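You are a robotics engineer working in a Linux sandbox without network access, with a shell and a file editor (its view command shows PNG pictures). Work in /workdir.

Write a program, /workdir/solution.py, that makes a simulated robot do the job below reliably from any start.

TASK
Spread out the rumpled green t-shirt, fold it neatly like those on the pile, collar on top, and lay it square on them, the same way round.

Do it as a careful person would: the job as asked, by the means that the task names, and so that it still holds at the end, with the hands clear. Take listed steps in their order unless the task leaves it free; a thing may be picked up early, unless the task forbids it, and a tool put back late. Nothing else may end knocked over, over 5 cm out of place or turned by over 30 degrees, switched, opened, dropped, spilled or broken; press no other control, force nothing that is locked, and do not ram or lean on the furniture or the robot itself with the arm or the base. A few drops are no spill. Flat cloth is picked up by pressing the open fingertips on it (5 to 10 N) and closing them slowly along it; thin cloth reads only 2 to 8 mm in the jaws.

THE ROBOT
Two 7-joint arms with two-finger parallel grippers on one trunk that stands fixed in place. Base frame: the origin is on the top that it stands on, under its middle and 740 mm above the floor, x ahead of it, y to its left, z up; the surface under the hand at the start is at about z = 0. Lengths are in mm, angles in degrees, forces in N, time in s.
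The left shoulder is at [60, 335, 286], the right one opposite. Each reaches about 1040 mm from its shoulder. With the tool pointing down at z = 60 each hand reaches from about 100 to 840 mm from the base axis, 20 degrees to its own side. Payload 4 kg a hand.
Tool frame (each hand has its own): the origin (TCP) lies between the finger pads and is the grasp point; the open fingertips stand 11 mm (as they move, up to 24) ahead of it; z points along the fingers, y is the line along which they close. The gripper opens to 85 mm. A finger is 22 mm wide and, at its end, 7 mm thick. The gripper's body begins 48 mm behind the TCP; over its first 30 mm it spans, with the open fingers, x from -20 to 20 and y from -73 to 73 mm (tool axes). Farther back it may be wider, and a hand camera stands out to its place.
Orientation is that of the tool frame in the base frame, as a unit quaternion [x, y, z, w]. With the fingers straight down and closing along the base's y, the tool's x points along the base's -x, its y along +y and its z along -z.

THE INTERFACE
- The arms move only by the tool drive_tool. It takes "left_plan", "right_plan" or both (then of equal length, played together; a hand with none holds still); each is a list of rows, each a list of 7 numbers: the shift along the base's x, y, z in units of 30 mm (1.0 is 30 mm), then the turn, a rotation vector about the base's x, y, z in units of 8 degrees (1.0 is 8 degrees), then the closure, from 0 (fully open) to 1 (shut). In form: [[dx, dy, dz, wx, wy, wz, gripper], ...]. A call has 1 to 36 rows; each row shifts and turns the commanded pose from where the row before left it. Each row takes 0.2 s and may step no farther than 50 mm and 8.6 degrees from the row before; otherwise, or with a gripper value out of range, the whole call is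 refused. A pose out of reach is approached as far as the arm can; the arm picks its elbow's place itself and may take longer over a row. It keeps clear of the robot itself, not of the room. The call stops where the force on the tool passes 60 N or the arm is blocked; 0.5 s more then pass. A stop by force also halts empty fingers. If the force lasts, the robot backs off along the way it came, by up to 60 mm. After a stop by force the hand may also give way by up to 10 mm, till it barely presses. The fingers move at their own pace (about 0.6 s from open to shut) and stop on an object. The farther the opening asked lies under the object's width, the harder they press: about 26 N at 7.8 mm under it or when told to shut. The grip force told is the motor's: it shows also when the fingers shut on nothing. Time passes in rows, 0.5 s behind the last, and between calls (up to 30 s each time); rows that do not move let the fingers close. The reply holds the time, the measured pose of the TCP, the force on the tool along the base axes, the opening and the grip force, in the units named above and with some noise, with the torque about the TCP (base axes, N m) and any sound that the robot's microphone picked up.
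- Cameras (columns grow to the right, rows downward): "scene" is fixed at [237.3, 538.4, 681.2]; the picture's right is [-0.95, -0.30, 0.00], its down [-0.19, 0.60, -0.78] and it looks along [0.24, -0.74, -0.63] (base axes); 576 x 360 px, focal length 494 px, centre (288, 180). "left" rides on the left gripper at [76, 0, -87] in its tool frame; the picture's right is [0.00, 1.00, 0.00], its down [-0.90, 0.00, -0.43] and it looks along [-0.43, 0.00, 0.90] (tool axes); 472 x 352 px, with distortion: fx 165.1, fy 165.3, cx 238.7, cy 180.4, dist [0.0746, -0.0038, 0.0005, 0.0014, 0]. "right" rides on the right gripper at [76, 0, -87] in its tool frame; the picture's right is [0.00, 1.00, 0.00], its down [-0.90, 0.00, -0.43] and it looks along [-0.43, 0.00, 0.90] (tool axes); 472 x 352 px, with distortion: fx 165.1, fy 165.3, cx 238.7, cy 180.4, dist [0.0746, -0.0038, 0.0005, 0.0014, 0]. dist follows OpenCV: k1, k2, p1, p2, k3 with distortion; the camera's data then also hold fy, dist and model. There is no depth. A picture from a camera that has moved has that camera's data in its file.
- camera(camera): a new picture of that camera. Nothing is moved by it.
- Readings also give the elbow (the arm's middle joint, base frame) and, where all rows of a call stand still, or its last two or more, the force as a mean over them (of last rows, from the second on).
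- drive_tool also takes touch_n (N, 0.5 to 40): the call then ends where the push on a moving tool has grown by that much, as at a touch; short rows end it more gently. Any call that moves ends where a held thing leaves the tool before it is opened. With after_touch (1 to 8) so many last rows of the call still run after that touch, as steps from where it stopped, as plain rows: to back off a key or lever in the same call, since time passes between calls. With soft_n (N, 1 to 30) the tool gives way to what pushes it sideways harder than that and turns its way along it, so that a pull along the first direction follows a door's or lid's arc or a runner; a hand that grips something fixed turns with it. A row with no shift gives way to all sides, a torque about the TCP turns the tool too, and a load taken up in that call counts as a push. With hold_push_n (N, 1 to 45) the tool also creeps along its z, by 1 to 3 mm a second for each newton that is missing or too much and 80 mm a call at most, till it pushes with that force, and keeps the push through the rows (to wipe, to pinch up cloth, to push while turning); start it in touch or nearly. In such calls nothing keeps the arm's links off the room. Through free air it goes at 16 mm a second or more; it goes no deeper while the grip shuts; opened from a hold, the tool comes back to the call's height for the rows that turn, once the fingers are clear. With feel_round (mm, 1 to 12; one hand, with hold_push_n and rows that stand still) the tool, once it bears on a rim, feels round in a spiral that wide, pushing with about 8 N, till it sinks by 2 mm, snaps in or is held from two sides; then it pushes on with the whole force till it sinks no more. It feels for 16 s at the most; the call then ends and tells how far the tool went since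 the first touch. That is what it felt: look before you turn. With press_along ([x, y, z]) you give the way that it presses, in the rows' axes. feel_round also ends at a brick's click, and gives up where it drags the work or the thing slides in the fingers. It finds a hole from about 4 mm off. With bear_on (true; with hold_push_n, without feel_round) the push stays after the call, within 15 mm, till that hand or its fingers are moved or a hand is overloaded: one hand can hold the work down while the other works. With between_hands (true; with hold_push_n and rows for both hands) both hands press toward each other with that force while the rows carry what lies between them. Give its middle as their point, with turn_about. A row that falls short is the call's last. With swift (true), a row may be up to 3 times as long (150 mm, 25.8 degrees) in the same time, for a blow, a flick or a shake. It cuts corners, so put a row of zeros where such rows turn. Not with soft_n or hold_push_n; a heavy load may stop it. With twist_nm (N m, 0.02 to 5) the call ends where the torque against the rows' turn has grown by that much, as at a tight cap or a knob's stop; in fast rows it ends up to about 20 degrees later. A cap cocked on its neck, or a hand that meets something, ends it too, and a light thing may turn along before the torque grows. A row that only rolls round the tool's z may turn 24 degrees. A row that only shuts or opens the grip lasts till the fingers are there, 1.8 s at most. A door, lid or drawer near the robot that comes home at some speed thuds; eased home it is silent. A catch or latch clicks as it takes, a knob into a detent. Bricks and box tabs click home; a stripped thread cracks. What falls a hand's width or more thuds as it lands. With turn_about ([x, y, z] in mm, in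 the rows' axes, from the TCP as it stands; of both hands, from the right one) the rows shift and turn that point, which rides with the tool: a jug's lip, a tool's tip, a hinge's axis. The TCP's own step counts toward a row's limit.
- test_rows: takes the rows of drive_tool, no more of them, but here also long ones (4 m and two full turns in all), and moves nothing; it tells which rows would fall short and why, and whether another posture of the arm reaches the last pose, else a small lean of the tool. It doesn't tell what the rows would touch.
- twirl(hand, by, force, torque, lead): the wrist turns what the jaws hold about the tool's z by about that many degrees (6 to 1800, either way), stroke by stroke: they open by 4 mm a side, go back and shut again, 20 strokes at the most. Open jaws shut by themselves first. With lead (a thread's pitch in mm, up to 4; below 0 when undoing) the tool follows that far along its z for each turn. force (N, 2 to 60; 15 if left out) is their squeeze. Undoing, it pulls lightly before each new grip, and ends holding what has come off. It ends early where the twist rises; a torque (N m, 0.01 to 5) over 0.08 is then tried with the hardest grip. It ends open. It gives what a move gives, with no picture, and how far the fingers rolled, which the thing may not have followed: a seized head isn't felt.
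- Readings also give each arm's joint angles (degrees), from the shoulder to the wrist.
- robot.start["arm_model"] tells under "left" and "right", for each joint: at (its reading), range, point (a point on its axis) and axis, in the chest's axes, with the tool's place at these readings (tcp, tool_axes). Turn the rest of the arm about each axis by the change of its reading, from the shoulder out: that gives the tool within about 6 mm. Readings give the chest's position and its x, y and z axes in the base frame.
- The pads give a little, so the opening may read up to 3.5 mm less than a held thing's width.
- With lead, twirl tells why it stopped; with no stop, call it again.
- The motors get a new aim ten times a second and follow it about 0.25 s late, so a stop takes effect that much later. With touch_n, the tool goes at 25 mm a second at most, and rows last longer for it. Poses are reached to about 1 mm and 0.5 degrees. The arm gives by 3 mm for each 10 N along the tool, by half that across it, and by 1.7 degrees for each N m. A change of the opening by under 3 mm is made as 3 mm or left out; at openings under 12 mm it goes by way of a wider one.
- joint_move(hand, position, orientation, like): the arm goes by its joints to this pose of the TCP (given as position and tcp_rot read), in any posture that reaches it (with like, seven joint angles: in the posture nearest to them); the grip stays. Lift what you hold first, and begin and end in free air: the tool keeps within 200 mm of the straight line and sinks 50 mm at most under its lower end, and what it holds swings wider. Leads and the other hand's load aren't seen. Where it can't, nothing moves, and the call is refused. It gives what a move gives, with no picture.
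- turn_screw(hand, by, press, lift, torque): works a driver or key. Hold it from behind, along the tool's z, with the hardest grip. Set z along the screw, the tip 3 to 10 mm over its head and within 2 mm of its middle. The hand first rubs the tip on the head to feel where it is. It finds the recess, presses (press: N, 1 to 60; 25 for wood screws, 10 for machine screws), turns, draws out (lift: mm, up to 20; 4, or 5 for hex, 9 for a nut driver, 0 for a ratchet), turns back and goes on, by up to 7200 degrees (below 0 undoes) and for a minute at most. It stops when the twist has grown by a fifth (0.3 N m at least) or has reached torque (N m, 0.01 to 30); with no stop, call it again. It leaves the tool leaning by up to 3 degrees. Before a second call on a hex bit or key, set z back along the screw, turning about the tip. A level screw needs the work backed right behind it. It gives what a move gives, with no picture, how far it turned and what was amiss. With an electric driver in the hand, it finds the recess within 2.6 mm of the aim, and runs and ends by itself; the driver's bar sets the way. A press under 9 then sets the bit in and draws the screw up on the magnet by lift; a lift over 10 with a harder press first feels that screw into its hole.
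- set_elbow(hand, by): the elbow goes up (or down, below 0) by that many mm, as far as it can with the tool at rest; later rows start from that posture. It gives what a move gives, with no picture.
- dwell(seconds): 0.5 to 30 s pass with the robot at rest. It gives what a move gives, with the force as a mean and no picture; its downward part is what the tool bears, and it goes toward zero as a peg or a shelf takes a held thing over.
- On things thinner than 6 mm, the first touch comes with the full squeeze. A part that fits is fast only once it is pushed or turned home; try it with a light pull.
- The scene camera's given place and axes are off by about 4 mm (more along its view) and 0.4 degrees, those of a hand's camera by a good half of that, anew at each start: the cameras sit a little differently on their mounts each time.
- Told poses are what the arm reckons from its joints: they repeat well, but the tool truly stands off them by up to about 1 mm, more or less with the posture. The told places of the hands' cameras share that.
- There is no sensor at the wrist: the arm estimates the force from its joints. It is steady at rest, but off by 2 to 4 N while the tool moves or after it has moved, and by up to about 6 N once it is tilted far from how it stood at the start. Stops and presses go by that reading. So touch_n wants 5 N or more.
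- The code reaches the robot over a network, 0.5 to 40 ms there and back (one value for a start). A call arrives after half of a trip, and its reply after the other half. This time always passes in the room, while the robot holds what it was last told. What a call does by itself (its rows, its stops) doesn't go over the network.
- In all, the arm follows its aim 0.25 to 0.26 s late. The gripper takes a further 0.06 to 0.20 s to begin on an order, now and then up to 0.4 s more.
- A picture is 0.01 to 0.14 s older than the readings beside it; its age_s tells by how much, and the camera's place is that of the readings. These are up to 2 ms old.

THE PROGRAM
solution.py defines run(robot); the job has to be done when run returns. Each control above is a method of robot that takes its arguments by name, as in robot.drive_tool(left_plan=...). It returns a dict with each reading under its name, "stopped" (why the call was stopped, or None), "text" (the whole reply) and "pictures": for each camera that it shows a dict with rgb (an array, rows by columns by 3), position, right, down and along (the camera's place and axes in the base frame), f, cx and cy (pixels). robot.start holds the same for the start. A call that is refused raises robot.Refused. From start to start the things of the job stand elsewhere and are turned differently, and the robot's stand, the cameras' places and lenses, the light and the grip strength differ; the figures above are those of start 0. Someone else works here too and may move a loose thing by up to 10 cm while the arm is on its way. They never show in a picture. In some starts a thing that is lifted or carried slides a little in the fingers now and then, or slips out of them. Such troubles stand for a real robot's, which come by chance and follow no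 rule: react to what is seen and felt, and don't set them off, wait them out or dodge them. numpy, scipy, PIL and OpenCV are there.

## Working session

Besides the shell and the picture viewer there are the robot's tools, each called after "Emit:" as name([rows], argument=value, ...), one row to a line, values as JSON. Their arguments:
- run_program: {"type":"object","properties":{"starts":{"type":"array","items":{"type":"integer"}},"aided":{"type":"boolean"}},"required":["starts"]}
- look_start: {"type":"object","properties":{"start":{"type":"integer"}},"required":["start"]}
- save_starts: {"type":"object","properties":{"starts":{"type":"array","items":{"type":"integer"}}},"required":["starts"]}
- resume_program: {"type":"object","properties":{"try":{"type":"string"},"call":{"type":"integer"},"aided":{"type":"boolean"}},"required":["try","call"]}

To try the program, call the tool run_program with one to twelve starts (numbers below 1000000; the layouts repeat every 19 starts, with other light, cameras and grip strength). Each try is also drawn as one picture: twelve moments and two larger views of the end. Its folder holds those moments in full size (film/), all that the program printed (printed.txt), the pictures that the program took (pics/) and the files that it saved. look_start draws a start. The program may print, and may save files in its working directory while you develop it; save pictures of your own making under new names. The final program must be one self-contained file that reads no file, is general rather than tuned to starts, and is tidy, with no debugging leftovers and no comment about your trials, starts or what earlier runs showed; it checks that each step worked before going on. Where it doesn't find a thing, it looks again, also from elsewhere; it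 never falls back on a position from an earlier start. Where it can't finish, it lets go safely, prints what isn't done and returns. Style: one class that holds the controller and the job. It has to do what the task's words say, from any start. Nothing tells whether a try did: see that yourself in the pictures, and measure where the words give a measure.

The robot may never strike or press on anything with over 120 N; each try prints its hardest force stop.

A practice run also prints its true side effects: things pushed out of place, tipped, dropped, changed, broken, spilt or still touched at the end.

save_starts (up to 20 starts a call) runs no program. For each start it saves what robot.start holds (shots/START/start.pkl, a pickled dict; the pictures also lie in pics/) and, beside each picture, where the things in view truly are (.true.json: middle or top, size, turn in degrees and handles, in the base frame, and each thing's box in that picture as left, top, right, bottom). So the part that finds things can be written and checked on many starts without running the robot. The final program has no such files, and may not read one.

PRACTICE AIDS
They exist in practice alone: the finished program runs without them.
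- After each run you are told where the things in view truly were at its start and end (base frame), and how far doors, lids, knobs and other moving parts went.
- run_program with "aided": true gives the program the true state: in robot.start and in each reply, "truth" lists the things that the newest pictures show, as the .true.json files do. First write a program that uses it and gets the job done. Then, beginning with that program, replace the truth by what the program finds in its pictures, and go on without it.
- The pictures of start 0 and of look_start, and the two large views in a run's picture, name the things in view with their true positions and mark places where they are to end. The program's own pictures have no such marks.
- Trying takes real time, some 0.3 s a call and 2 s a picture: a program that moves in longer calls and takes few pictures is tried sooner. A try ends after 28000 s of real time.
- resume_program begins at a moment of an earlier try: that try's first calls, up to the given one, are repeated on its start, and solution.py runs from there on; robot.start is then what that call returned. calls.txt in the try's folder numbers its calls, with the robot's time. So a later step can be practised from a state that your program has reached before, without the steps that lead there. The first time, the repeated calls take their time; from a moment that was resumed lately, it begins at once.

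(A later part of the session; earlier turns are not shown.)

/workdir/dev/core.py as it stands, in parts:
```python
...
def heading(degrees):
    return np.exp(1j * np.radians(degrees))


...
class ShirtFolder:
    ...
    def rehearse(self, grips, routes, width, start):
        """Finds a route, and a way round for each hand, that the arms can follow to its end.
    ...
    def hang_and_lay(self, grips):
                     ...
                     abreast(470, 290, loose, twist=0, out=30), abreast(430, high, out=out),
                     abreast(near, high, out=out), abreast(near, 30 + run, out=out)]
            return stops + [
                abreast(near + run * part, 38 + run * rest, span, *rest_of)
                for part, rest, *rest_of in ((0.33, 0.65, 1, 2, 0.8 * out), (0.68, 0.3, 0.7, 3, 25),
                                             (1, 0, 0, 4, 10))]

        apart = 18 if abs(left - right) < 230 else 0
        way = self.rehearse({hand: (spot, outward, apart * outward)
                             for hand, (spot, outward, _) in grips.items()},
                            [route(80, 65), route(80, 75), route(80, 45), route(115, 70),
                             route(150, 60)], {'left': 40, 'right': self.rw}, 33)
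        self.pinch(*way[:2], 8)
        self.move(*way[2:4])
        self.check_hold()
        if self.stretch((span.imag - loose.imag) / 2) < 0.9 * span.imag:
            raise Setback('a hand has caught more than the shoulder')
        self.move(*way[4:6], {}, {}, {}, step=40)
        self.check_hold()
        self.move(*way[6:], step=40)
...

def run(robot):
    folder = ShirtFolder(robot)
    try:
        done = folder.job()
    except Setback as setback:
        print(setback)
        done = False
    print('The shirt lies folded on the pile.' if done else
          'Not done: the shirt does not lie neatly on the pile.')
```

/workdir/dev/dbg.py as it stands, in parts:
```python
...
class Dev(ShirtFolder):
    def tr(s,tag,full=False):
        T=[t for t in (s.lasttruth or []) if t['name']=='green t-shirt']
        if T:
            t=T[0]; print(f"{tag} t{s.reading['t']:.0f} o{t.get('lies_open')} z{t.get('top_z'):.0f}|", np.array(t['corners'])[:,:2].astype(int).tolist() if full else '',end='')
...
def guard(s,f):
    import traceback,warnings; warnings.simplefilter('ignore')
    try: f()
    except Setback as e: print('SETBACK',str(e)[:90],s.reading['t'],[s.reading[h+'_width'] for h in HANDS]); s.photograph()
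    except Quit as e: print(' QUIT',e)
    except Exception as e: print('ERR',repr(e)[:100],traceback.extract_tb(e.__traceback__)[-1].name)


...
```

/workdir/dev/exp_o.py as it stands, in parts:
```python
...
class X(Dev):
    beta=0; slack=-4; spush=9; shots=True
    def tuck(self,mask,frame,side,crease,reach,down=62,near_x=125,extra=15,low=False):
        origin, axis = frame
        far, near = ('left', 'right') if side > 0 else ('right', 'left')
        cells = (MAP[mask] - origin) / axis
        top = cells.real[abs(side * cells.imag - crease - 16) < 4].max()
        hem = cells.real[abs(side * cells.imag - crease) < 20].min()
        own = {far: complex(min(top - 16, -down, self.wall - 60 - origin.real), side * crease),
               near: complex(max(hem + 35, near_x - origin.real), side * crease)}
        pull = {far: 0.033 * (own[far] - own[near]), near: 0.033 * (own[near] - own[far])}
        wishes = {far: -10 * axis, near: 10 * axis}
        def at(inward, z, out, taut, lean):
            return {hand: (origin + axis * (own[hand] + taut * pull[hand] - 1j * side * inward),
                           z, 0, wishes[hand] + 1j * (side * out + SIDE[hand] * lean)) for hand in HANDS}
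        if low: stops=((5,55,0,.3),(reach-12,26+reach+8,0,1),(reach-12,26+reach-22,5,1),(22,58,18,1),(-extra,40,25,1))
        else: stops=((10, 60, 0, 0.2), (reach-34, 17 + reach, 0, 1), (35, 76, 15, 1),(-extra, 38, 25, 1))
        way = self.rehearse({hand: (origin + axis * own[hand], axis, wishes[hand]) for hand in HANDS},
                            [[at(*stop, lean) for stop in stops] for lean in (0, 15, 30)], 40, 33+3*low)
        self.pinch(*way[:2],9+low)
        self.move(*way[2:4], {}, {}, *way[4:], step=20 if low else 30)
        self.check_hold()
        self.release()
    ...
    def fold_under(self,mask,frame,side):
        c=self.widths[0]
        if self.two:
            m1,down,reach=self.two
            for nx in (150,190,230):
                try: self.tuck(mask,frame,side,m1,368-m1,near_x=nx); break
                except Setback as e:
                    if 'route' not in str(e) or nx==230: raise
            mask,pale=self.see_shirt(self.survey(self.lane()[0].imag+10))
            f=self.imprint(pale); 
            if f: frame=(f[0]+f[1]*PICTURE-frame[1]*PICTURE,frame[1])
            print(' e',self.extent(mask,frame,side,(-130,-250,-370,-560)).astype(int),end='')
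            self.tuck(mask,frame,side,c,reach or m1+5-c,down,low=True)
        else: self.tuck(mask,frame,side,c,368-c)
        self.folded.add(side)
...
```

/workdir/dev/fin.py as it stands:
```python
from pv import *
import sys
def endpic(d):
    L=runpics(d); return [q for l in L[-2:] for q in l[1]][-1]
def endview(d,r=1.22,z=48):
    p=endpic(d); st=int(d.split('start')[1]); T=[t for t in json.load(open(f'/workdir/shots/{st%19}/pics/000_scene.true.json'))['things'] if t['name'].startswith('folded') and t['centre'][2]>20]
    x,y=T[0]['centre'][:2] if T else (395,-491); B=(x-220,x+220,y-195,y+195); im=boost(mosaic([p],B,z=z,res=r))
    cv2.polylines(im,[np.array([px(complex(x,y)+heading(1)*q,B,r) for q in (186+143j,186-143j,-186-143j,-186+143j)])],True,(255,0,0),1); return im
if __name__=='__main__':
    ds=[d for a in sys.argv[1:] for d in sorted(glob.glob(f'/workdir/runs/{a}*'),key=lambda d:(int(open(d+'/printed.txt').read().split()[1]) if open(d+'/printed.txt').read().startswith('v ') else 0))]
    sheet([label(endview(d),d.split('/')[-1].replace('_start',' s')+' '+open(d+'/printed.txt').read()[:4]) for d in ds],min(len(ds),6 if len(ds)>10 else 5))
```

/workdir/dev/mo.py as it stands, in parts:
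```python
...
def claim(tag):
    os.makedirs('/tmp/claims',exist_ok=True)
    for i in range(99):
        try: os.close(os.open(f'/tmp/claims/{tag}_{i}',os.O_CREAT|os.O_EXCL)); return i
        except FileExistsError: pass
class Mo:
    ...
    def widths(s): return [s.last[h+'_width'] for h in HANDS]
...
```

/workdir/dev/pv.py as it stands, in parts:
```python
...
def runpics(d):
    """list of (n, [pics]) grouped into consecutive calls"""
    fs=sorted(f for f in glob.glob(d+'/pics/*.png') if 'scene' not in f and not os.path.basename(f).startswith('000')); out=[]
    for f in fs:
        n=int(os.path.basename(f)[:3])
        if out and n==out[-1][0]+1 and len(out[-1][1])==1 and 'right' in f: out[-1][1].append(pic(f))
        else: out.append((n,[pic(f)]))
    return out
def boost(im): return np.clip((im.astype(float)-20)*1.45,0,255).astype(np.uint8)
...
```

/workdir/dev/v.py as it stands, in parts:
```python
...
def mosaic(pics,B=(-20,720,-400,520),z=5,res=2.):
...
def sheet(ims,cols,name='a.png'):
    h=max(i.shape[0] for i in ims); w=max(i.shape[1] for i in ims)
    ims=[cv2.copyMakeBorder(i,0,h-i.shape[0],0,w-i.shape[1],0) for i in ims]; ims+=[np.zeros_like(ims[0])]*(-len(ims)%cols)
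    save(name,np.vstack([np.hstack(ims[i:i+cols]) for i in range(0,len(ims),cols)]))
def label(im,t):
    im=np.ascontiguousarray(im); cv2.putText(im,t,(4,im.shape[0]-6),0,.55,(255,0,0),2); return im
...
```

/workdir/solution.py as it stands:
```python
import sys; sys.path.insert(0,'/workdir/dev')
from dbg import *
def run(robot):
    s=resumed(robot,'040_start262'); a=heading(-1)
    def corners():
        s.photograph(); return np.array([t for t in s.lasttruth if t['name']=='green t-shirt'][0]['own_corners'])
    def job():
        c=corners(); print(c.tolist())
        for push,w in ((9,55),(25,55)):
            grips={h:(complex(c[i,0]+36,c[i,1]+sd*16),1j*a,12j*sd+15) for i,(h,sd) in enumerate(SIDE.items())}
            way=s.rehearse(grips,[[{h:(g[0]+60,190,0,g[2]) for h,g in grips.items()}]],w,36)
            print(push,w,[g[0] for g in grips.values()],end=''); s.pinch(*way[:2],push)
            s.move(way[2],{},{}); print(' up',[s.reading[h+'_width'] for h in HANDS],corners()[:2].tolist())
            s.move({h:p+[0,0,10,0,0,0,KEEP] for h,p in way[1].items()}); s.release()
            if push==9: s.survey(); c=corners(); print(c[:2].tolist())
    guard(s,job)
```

View /workdir/dev/a.png

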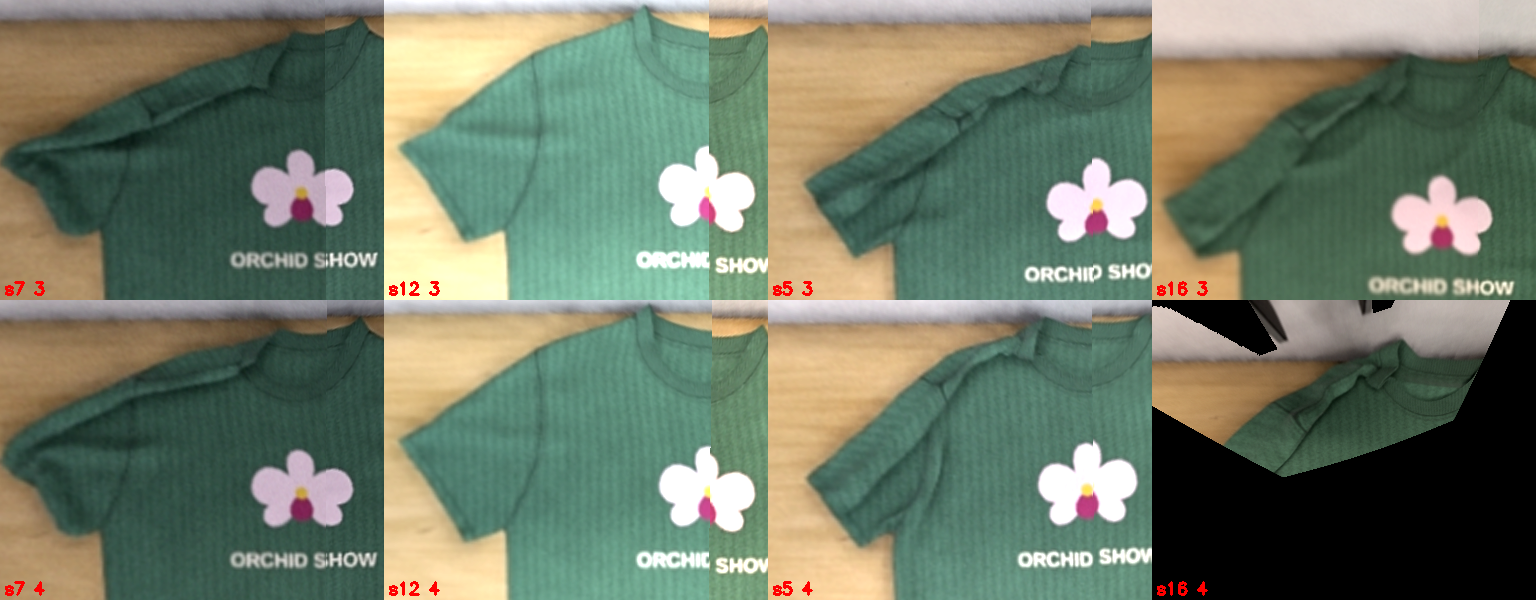

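```bash
cd /workdir/dev; python - <<'E'
import re
s=open('core.py').read()
s=s.replace("""        way = self.rehearse({hand: (spot, outward, apart * outward)
                             for hand, (spot, outward, _) in grips.items()},""","""        way = self.rehearse({hand: (spot, outward * heading(self.skew * (hand == 'left')), apart * outward)
                             for hand, (spot, outward, _) in grips.items()},""")
s=s.replace("{'left': 40, 'right': self.rw}, 33)","{'left': self.lw, 'right': self.rw}, 33)").replace("    rw = 44\n","    rw = 44\n    lw = 40\n    skew = 0\n")
open('core.py','w').write(s)
e=open('exp_o.py').read()
e=e[:e.index('def run(robot)')]
e=e.replace("extra=15,low=False):","extra=15,low=False,taper=0):").replace("near_x - origin.real), side * crease)}","near_x - origin.real), side * (crease+taper))}")
e=e.replace("else: self.tuck(mask,frame,side,c,368-c)","else: self.tuck(mask,frame,side,c,368-c,taper=self.widths[1]-c)")
e=e.replace("shots=True","shots=False")
e+='''def run(robot):
    v=claim('p'); s=X(robot); print('v',v,end=' ')
    s.slant=40
    x,s.lw,s.skew=[(-71,40,0),(-62,40,0),(-67,30,0),(-66,36,90),(-68,36,45),(-68,36,-45)][v//2]
    s.flap_own=complex(x,165)
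    if v%2:
        m1,down,reach,s.across=[(198,125,120,110),(195,135,105,116),(202,125,140,106)][v//2%3]
        s.two=(m1,down,reach); s.widths=(135,135); s.spush=10
    else:
        f,n,s.across=[(108,138,100),(100,145,102),(115,130,96)][v//2%3]; s.widths=(f,n)
    def job():
        r=s.job(); s.tr(f' end{int(r)}',True)
    guard(s,job)
'''
open('exp_p.py','w').write(e)
E
cp exp_p.py ../solution.py
```

```text
(no output)
```

Emit:
run_program(starts=[266,267,268,269,272,273,274,276,278,279,280,281], aided=true)

```text
start 266: the program ran to its end; ended at 151 s after 63 calls; force stops 0; side effects: none; picture: runs/043_start266/film.png
truly, at the start (base frame, mm): green t-shirt middle [368.0, 57.0, 9.0], its own corners (two of the hem, then the upper outer ends) [[257.0, -39.0, 10.0], [419.0, -54.0, 38.0], [339.0, -225.0, 1.0], [268.0, 67.0, 7.0]], the middle of its top edge [598.0, 60.0, 2.0], 39% lying open; folded green t-shirt middle [345.0, -491.0, 29.0], turned -89.0 degrees; folded green t-shirt middle [363.0, -498.0, 9.0], turned -91.0 degrees
truly, at the end (base frame, mm): green t-shirt middle [320.0, -490.0, 54.0], its own corners (two of the hem, then the upper outer ends) [[405.0, -380.0, 45.0], [431.0, -585.0, 47.0], [444.0, -512.0, 40.0], [416.0, -457.0, 56.0]], the middle of its top edge [519.0, -469.0, 41.0], 32% lying open; folded green t-shirt middle [345.0, -491.0, 29.0], turned -89.0 degrees; folded green t-shirt middle [363.0, -498.0, 9.0], turned -91.0 degrees
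v 6  uu t5 o0.39 z62|  p 2.0 3.2 st267>465  so t39 o0.77 z39| f672-1j 3 p 4.8 oo t61 o0.82 z35| f700+13j 0 p 3.2 6.5 fo t87 o0.68 z43| f688+4j -3 p 3.2 6.8 ff t113 o0.5 z42| f687+1j -2 W [268 260 268] a 100 p 6.5 6.8 end0 t151 o0.32 z83| [[483, -347], [153, -361], [173, -631], [486, -643]]

start 267: the program ran to its end; ended at 148 s after 70 calls; force stops 0; side effects: none; picture: runs/043_start267/film.png
truly, at the start (base frame, mm): green t-shirt middle [357.0, -19.0, 9.0], its own corners (two of the hem, then the upper outer ends) [[294.0, -151.0, 10.0], [449.0, -99.0, 38.0], [445.0, -288.0, 1.0], [262.0, -50.0, 7.0]], the middle of its top edge [566.0, 78.0, 2.0], 39% lying open; folded green t-shirt middle [395.0, -491.0, 29.0], turned -89.0 degrees; folded green t-shirt middle [413.0, -498.0, 9.0], turned -91.0 degrees
truly, at the end (base frame, mm): green t-shirt middle [380.0, -496.0, 54.0], its own corners (two of the hem, then the upper outer ends) [[466.0, -409.0, 41.0], [471.0, -573.0, 43.0], [502.0, -511.0, 49.0], [467.0, -472.0, 43.0]], the middle of its top edge [592.0, -473.0, 38.0], 32% lying open; folded green t-shirt middle [395.0, -491.0, 29.0], turned -89.0 degrees
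v 4  uu t6 o0.39 z62|  p 4.4 7.8 st264>466  so t47 o0.84 z39| f702-7j 3 p 5.2 oo t68 o0.88 z37| f706-8j 2 p 5.5 5.9 fo t94 o0.69 z41| f710+1j -1 p 6.3 6.7 ff t118 o0.49 z45| f713-14j 0 W [245 245 248] a 96 p 7.0 8.1 end0 t148 o0.32 z83| [[554, -361], [211, -369], [213, -632], [548, -655]]

start 268: the program ran to its end; ended at 201 s after 82 calls; force stops 0; side effects: none; picture: runs/043_start268/film.png
truly, at the start (base frame, mm): green t-shirt middle [388.0, 4.0, 9.0], its own corners (two of the hem, then the upper outer ends) [[342.0, -135.0, 10.0], [489.0, -65.0, 38.0], [507.0, -253.0, 1.0], [298.0, -38.0, 7.0]], the middle of its top edge [585.0, 124.0, 2.0], 39% lying open; folded green t-shirt middle [395.0, -491.0, 29.0], turned -89.0 degrees; folded green t-shirt middle [413.0, -498.0, 9.0], turned -91.0 degrees
truly, at the end (base frame, mm): green t-shirt middle [372.0, -500.0, 55.0], its own corners (two of the hem, then the upper outer ends) [[461.0, -405.0, 61.0], [450.0, -591.0, 50.0], [503.0, -580.0, 42.0], [457.0, -428.0, 47.0]], the middle of its top edge [579.0, -480.0, 41.0], 33% lying open
truly, parts that move: plant carton left wall turns from 90 (shut) to 0 (open) degrees: 2 at the start, 2 to 2 on the way, 2 at the end; plant carton left top flap turns from 90 (shut) to 0 (open) degrees: 0 at the start, 0 to 0 on the way, 0 at the end; plant carton left bottom flap turns from 90 (shut) to 0 (open) degrees: 0 at the start, 0 to 0 on the way, 0 at the end
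v 7  uu t5 o0.39 z62|  p 2.4 7.1 st265>463  so t44 o0.83 z42| f733-24j -4 p 2.4 oo t63 o0.87 z41| f756-16j -5 p 7.7 6.8 e [201 201 196 204] p 3.2 3.2 fo t110 o0.71 z44| f745+12j -6 p 6.8 3.2 e [201 193 196 202] p 6.5 8.3 ff t161 o0.52 z45| f731-31j -7 W [270 272 274] a 110 p 8.3 6.5 end0 t201 o0.33 z87| [[548, -364], [206, -366], [220, -640], [549, -649]]

start 269: the program ran to its end; ended at 208 s after 90 calls; force stops 0; side effects: none; picture: runs/043_start269/film.png
truly, at the start (base frame, mm): green t-shirt middle [306.0, -22.0, 9.0], its own corners (two of the hem, then the upper outer ends) [[229.0, -146.0, 10.0], [388.0, -112.0, 38.0], [363.0, -299.0, 1.0], [209.0, -42.0, 7.0]], the middle of its top edge [525.0, 50.0, 2.0], 39% lying open; folded green t-shirt middle [345.0, -541.0, 29.0], turned -89.0 degrees; folded green t-shirt middle [363.0, -548.0, 9.0], turned -91.0 degrees
truly, at the end (base frame, mm): green t-shirt middle [317.0, -543.0, 44.0], its own corners (two of the hem, then the upper outer ends) [[407.0, -384.0, 2.0], [424.0, -720.0, 2.0], [445.0, -649.0, 46.0], [412.0, -444.0, 47.0]], the middle of its top edge [513.0, -519.0, 41.0], 37% lying open; folded green t-shirt middle [363.0, -548.0, 9.0], turned -91.0 degrees
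truly, parts that move: plant carton left wall turns from 90 (shut) to 0 (open) degrees: 2 at the start, 2 to 2 on the way, 2 at the end
v 1  uu t6 o0.39 z63|  p 5.6 8.0 st255>462  so t47 o0.84 z41| f686-8j -1 p 3.5 oo t71 o0.88 z33| f686-8j -1 p 6.4 5.1 e [200 193 195 202] p 6.7 6.4 fo t122 o0.71 z38| f695+34j 1 p 6.4 5.1 e [188 184 185 186] p 4.0 7.7 ff t175 o0.55 z35| f678-36j -4 W [288 288 294] a 110 p 6.1 3.5 end0 t208 o0.37 z76| [[444, -354], [148, -392], [162, -679], [493, -697]]

start 272: the program ran to its end; ended at 149 s after 70 calls; force stops 0; side effects: none; picture: runs/043_start272/film.png
truly, at the start (base frame, mm): green t-shirt middle [377.0, 4.0, 9.0], its own corners (two of the hem, then the upper outer ends) [[340.0, -137.0, 10.0], [483.0, -58.0, 38.0], [513.0, -244.0, 1.0], [290.0, -44.0, 7.0]], the middle of its top edge [566.0, 137.0, 2.0], 39% lying open; folded green t-shirt middle [395.0, -491.0, 29.0], turned -89.0 degrees; folded green t-shirt middle [413.0, -498.0, 9.0], turned -91.0 degrees
truly, at the end (base frame, mm): green t-shirt middle [379.0, -494.0, 50.0], its own corners (two of the hem, then the upper outer ends) [[505.0, -354.0, 42.0], [505.0, -606.0, 46.0], [512.0, -546.0, 47.0], [464.0, -455.0, 50.0]], the middle of its top edge [565.0, -479.0, 41.0], 34% lying open
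v 0  uu t5 o0.39 z62|  p 4.0 6.1 st272>466  so t47 o0.86 z29| f745-8j -2 p 2.9 oo t68 o0.9 z29| f745-6j -1 p 4.3 4.3 fo t94 o0.71 z46| f728-17j -3 p 6.5 4.3 ff t120 o0.51 z42| f724-22j -2 W [236 244 258] a 100 p 4.3 6.5 end0 t149 o0.34 z79| [[520, -322], [215, -376], [222, -635], [522, -668]]

start 273: the program ran to its end; ended at 96 s after 41 calls; force stops 0; side effects: none; picture: runs/043_start273/film.png
truly, at the start (base frame, mm): green t-shirt middle [379.0, 38.0, 9.0], its own corners (two of the hem, then the upper outer ends) [[282.0, -72.0, 10.0], [445.0, -65.0, 38.0], [388.0, -245.0, 1.0], [279.0, 34.0, 7.0]], the middle of its top edge [607.0, 72.0, 2.0], 39% lying open; folded green t-shirt middle [395.0, -491.0, 29.0], turned -89.0 degrees; folded green t-shirt middle [413.0, -498.0, 9.0], turned -91.0 degrees
truly, at the end (base frame, mm): green t-shirt middle [402.0, -58.0, 8.0], its own corners (two of the hem, then the upper outer ends) [[70.0, 99.0, 4.0], [92.0, -188.0, 2.0], [575.0, -328.0, 1.0], [529.0, -104.0, 1.0]], the middle of its top edge [660.0, 11.0, 15.0], 64% lying open
v 8  uu t6 o0.39 z62|  p 1.2 3.2 p 2.4 st265>462  so t49 o0.81 z37| f701-17j 2 p 3.6 oo t71 o0.85 z33| f712-33j -3 p 2.0 5.6 uu t96 o0.64 z39| f691-14j 9 QUIT untidy

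start 274: the program ran to its end; ended at 190 s after 88 calls; force stops 0; side effects: none; picture: runs/043_start274/film.png
truly, at the start (base frame, mm): green t-shirt middle [356.0, 41.0, 9.0], its own corners (two of the hem, then the upper outer ends) [[294.0, -92.0, 10.0], [449.0, -38.0, 38.0], [446.0, -227.0, 1.0], [261.0, 9.0, 7.0]], the middle of its top edge [564.0, 140.0, 2.0], 39% lying open; folded green t-shirt middle [395.0, -491.0, 29.0], turned -89.0 degrees; folded green t-shirt middle [413.0, -498.0, 9.0], turned -91.0 degrees
truly, at the end (base frame, mm): green t-shirt middle [374.0, -502.0, 49.0], its own corners (two of the hem, then the upper outer ends) [[453.0, -401.0, 62.0], [465.0, -635.0, 34.0], [507.0, -585.0, 40.0], [435.0, -353.0, 41.0]], the middle of its top edge [591.0, -485.0, 48.0], 36% lying open; folded green t-shirt middle [395.0, -491.0, 29.0], turned -89.0 degrees; folded green t-shirt middle [413.0, -498.0, 9.0], turned -91.0 degrees
truly, parts that move: plant carton left wall turns from 90 (shut) to 0 (open) degrees: 2 at the start, 2 to 2 on the way, 2 at the end; plant carton left top flap turns from 90 (shut) to 0 (open) degrees: 0 at the start, 0 to 0 on the way, 0 at the end; plant carton left bottom flap turns from 90 (shut) to 0 (open) degrees: 0 at the start, 0 to 0 on the way, 0 at the end
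v 5  uu t5 o0.39 z63|  p 4.2 7.2 st271>464  so t48 o0.86 z46| f693+5j 5 p 3.0 oo t65 o0.88 z38| f694+3j 4 p 2.7 3.0 e [215 211 206 206] p 6.5 6.5 fo t111 o0.72 z39| f694+29j 2 p 3.4 3.4 e [201 199 200 203] p 6.1 7.6 ff t158 o0.56 z38| f696-24j 0 W [288 290 288] a 106 p 4.6 4.6 end0 t190 o0.36 z78| [[536, -325], [206, -365], [214, -646], [527, -678]]

start 276: the program ran to its end; ended at 199 s after 79 calls; force stops 0; side effects: none; picture: runs/043_start276/film.png
truly, at the start (base frame, mm): green t-shirt middle [402.0, 8.0, 9.0], its own corners (two of the hem, then the upper outer ends) [[371.0, -136.0, 10.0], [510.0, -50.0, 38.0], [548.0, -235.0, 1.0], [317.0, -44.0, 7.0]], the middle of its top edge [585.0, 148.0, 2.0], 39% lying open; folded green t-shirt middle [395.0, -491.0, 29.0], turned -89.0 degrees; folded green t-shirt middle [413.0, -498.0, 9.0], turned -91.0 degrees
truly, at the end (base frame, mm): green t-shirt middle [383.0, -500.0, 48.0], its own corners (two of the hem, then the upper outer ends) [[449.0, -401.0, 53.0], [462.0, -646.0, 15.0], [525.0, -631.0, 33.0], [451.0, -365.0, 40.0]], the middle of its top edge [599.0, -473.0, 34.0], 37% lying open; folded green t-shirt middle [395.0, -491.0, 29.0], turned -89.0 degrees; folded green t-shirt middle [413.0, -498.0, 9.0], turned -91.0 degrees
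truly, parts that move: plant carton left wall turns from 90 (shut) to 0 (open) degrees: 2 at the start, 2 to 2 on the way, 2 at the end; plant carton left top flap turns from 90 (shut) to 0 (open) degrees: 0 at the start, 0 to 0 on the way, 0 at the end; plant carton left bottom flap turns from 90 (shut) to 0 (open) degrees: 0 at the start, 0 to 0 on the way, 0 at the end
v 9  uu t6 o0.39 z62|  p 5.5 4.8 st272>467  so t47 o0.8 z41| f697+3j 3 p 5.5 oo t67 o0.84 z37| f709-1j 2 p 3.3 6.4 e [223 215 212 210] p 5.9 3.3 fo t116 o0.67 z70| f707+3j -3 p 5.5 5.9 e [195 190 190 208] p 5.3 6.8 ff t168 o0.51 z51| f695-41j -4 W [297 290 274] a 116 p 6.8 3.5 end0 t199 o0.37 z93| [[222, -365], [230, -651], [523, -705], [547, -332]]

start 278: the program ran to its end; ended at 130 s after 51 calls; force stops 0; side effects: none; picture: runs/043_start278/film.png
truly, at the start (base frame, mm): green t-shirt middle [434.0, 36.0, 9.0], its own corners (two of the hem, then the upper outer ends) [[335.0, -73.0, 10.0], [499.0, -68.0, 38.0], [440.0, -248.0, 1.0], [335.0, 33.0, 7.0]], the middle of its top edge [663.0, 67.0, 2.0], 39% lying open; folded green t-shirt middle [395.0, -491.0, 29.0], turned -89.0 degrees; folded green t-shirt middle [413.0, -498.0, 9.0], turned -91.0 degrees
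truly, at the end (base frame, mm): green t-shirt middle [530.0, 190.0, 7.0], its own corners (two of the hem, then the upper outer ends) [[245.0, 441.0, 2.0], [173.0, 20.0, 2.0], [587.0, -168.0, 6.0], [631.0, 427.0, 17.0]], the middle of its top edge [740.0, 116.0, 20.0], 77% lying open
v 11  uu t6 o0.39 z62|  p 3.2 3.2 st277>467  so t42 o0.84 z39| f756+20j -1 p 4.0 so t68 o0.82 z39| f812+95j -2 p 5.2 so t100 o0.8 z41| f847+134j -4 p 4.4 uu t130 o0.77 z39| f877+163j -6 QUIT untidy

start 279: the program ran to its end; ended at 27 s after 14 calls; force stops 0; side effects: show tee is still touched; picture: runs/043_start279/film.png
truly, at the start (base frame, mm): green t-shirt middle [342.0, 33.0, 9.0], its own corners (two of the hem, then the upper outer ends) [[320.0, -112.0, 10.0], [453.0, -18.0, 38.0], [504.0, -200.0, 1.0], [260.0, -25.0, 7.0]], the middle of its top edge [515.0, 185.0, 2.0], 39% lying open; folded green t-shirt middle [395.0, -491.0, 29.0], turned -89.0 degrees; folded green t-shirt middle [413.0, -498.0, 9.0], turned -91.0 degrees
truly, at the end (base frame, mm): green t-shirt middle [443.0, 2.0, 114.0], its own corners (two of the hem, then the upper outer ends) [[427.0, -91.0, 7.0], [399.0, -101.0, 2.0], [489.0, -239.0, 199.0], [445.0, 53.0, 104.0]], the middle of its top edge [539.0, 8.0, 250.0], 21% lying open; folded green t-shirt middle [395.0, -491.0, 29.0], turned -89.0 degrees; folded green t-shirt middle [413.0, -498.0, 9.0], turned -91.0 degrees
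v 10  uu t5 o0.39 z62|  p 7.3 8.4 st268>304  SB: a hand has caught more than the shoulder 26.6 [4.1, 3.2] QUIT

start 280: the program ran to its end; ended at 163 s after 72 calls; force stops 0; side effects: none; picture: runs/043_start280/film.png
truly, at the start (base frame, mm): green t-shirt middle [380.0, 16.0, 9.0], its own corners (two of the hem, then the upper outer ends) [[311.0, -113.0, 10.0], [468.0, -68.0, 38.0], [455.0, -257.0, 1.0], [284.0, -11.0, 7.0]], the middle of its top edge [594.0, 102.0, 2.0], 39% lying open; folded green t-shirt middle [395.0, -491.0, 29.0], turned -89.0 degrees; folded green t-shirt middle [413.0, -498.0, 9.0], turned -91.0 degrees
truly, at the end (base frame, mm): green t-shirt middle [371.0, -507.0, 53.0], its own corners (two of the hem, then the upper outer ends) [[467.0, -359.0, 53.0], [467.0, -680.0, 2.0], [505.0, -587.0, 45.0], [454.0, -498.0, 52.0]], the middle of its top edge [561.0, -490.0, 41.0], 32% lying open; folded green t-shirt middle [395.0, -491.0, 29.0], turned -89.0 degrees
truly, parts that move: plant carton left wall turns from 90 (shut) to 0 (open) degrees: 2 at the start, 2 to 2 on the way, 2 at the end
v 2  uu t5 o0.39 z62|  p 4.3 4.9 st268>463  so t47 o0.86 z32| f745+23j 1 p 4.1 oo t71 o0.93 z29| f745+22j 1 p 6.1 4.9 fo t96 o0.7 z28| f735+59j 2 p 5.5 5.2 ff t123 o0.5 z32| f739+33j 1 W [222 228 244] a 102 p 4.9 8.7 end0 t163 o0.32 z81| [[535, -362], [210, -381], [219, -629], [524, -657]]

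start 281: the program ran to its end; ended at 197 s after 88 calls; force stops 0; side effects: none; picture: runs/043_start281/film.png
truly, at the start (base frame, mm): green t-shirt middle [364.0, -3.0, 9.0], its own corners (two of the hem, then the upper outer ends) [[315.0, -141.0, 10.0], [463.0, -74.0, 38.0], [478.0, -262.0, 1.0], [273.0, -44.0, 7.0]], the middle of its top edge [563.0, 113.0, 2.0], 39% lying open; folded green t-shirt middle [395.0, -491.0, 29.0], turned -89.0 degrees; folded green t-shirt middle [413.0, -498.0, 9.0], turned -91.0 degrees
truly, at the end (base frame, mm): green t-shirt middle [368.0, -500.0, 51.0], its own corners (two of the hem, then the upper outer ends) [[471.0, -367.0, 43.0], [478.0, -609.0, 41.0], [475.0, -573.0, 56.0], [444.0, -408.0, 56.0]], the middle of its top edge [566.0, -500.0, 41.0], 34% lying open; folded green t-shirt middle [395.0, -491.0, 29.0], turned -89.0 degrees; folded green t-shirt middle [413.0, -498.0, 9.0], turned -91.0 degrees
truly, parts that move: plant carton left wall turns from 90 (shut) to 0 (open) degrees: 2 at the start, 2 to 2 on the way, 2 at the end; plant carton left bottom flap turns from 90 (shut) to 0 (open) degrees: 0 at the start, 0 to 0 on the way, 0 at the end; plant carton left top flap turns from 90 (shut) to 0 (open) degrees: 0 at the start, 0 to 0 on the way, 0 at the end
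v 3  uu t6 o0.39 z62|  p 4.7 6.8 st266>462  so t47 o0.86 z31| f743+5j 0 p 3.1 oo t69 o0.91 z28| f747+13j -0 p 4.3 4.3 e [207 197 197 203] p 4.0 4.3 fo t114 o0.73 z35| f731+55j 1 p 6.5 3.1 e [197 189 191 198] p 5.9 4.7 ff t164 o0.55 z38| f714+2j -2 W [278 286 292] a 116 p 7.1 6.8 end0 t197 o0.34 z78| [[523, -337], [210, -352], [214, -650], [528, -670]]
```

```bash
cd /workdir/dev; cat > both.py <<'E'
from fin import *
def order(run): return sorted(glob.glob(f'/workdir/runs/{run}_start*'),key=lambda d:int(open(d+'/printed.txt').read().split()[1]))
def look(d,i,B=(-20,780,-330,420),res=2.4):
    L=runpics(d); 
    if i>=len(L): return np.zeros((10,10,3),np.uint8)
    return label(boost(mosaic(L[i][1],B,z=6,res=res)),d.split('start')[1]+' '+open(d+'/printed.txt').read()[:4])
if __name__=='__main__':
    sheet([look(d,int(sys.argv[2])) for d in order(sys.argv[1])],6)
E
python both.py 043 3; cp a.png b.png; python fin.py 043
```

```text
(no output)
```

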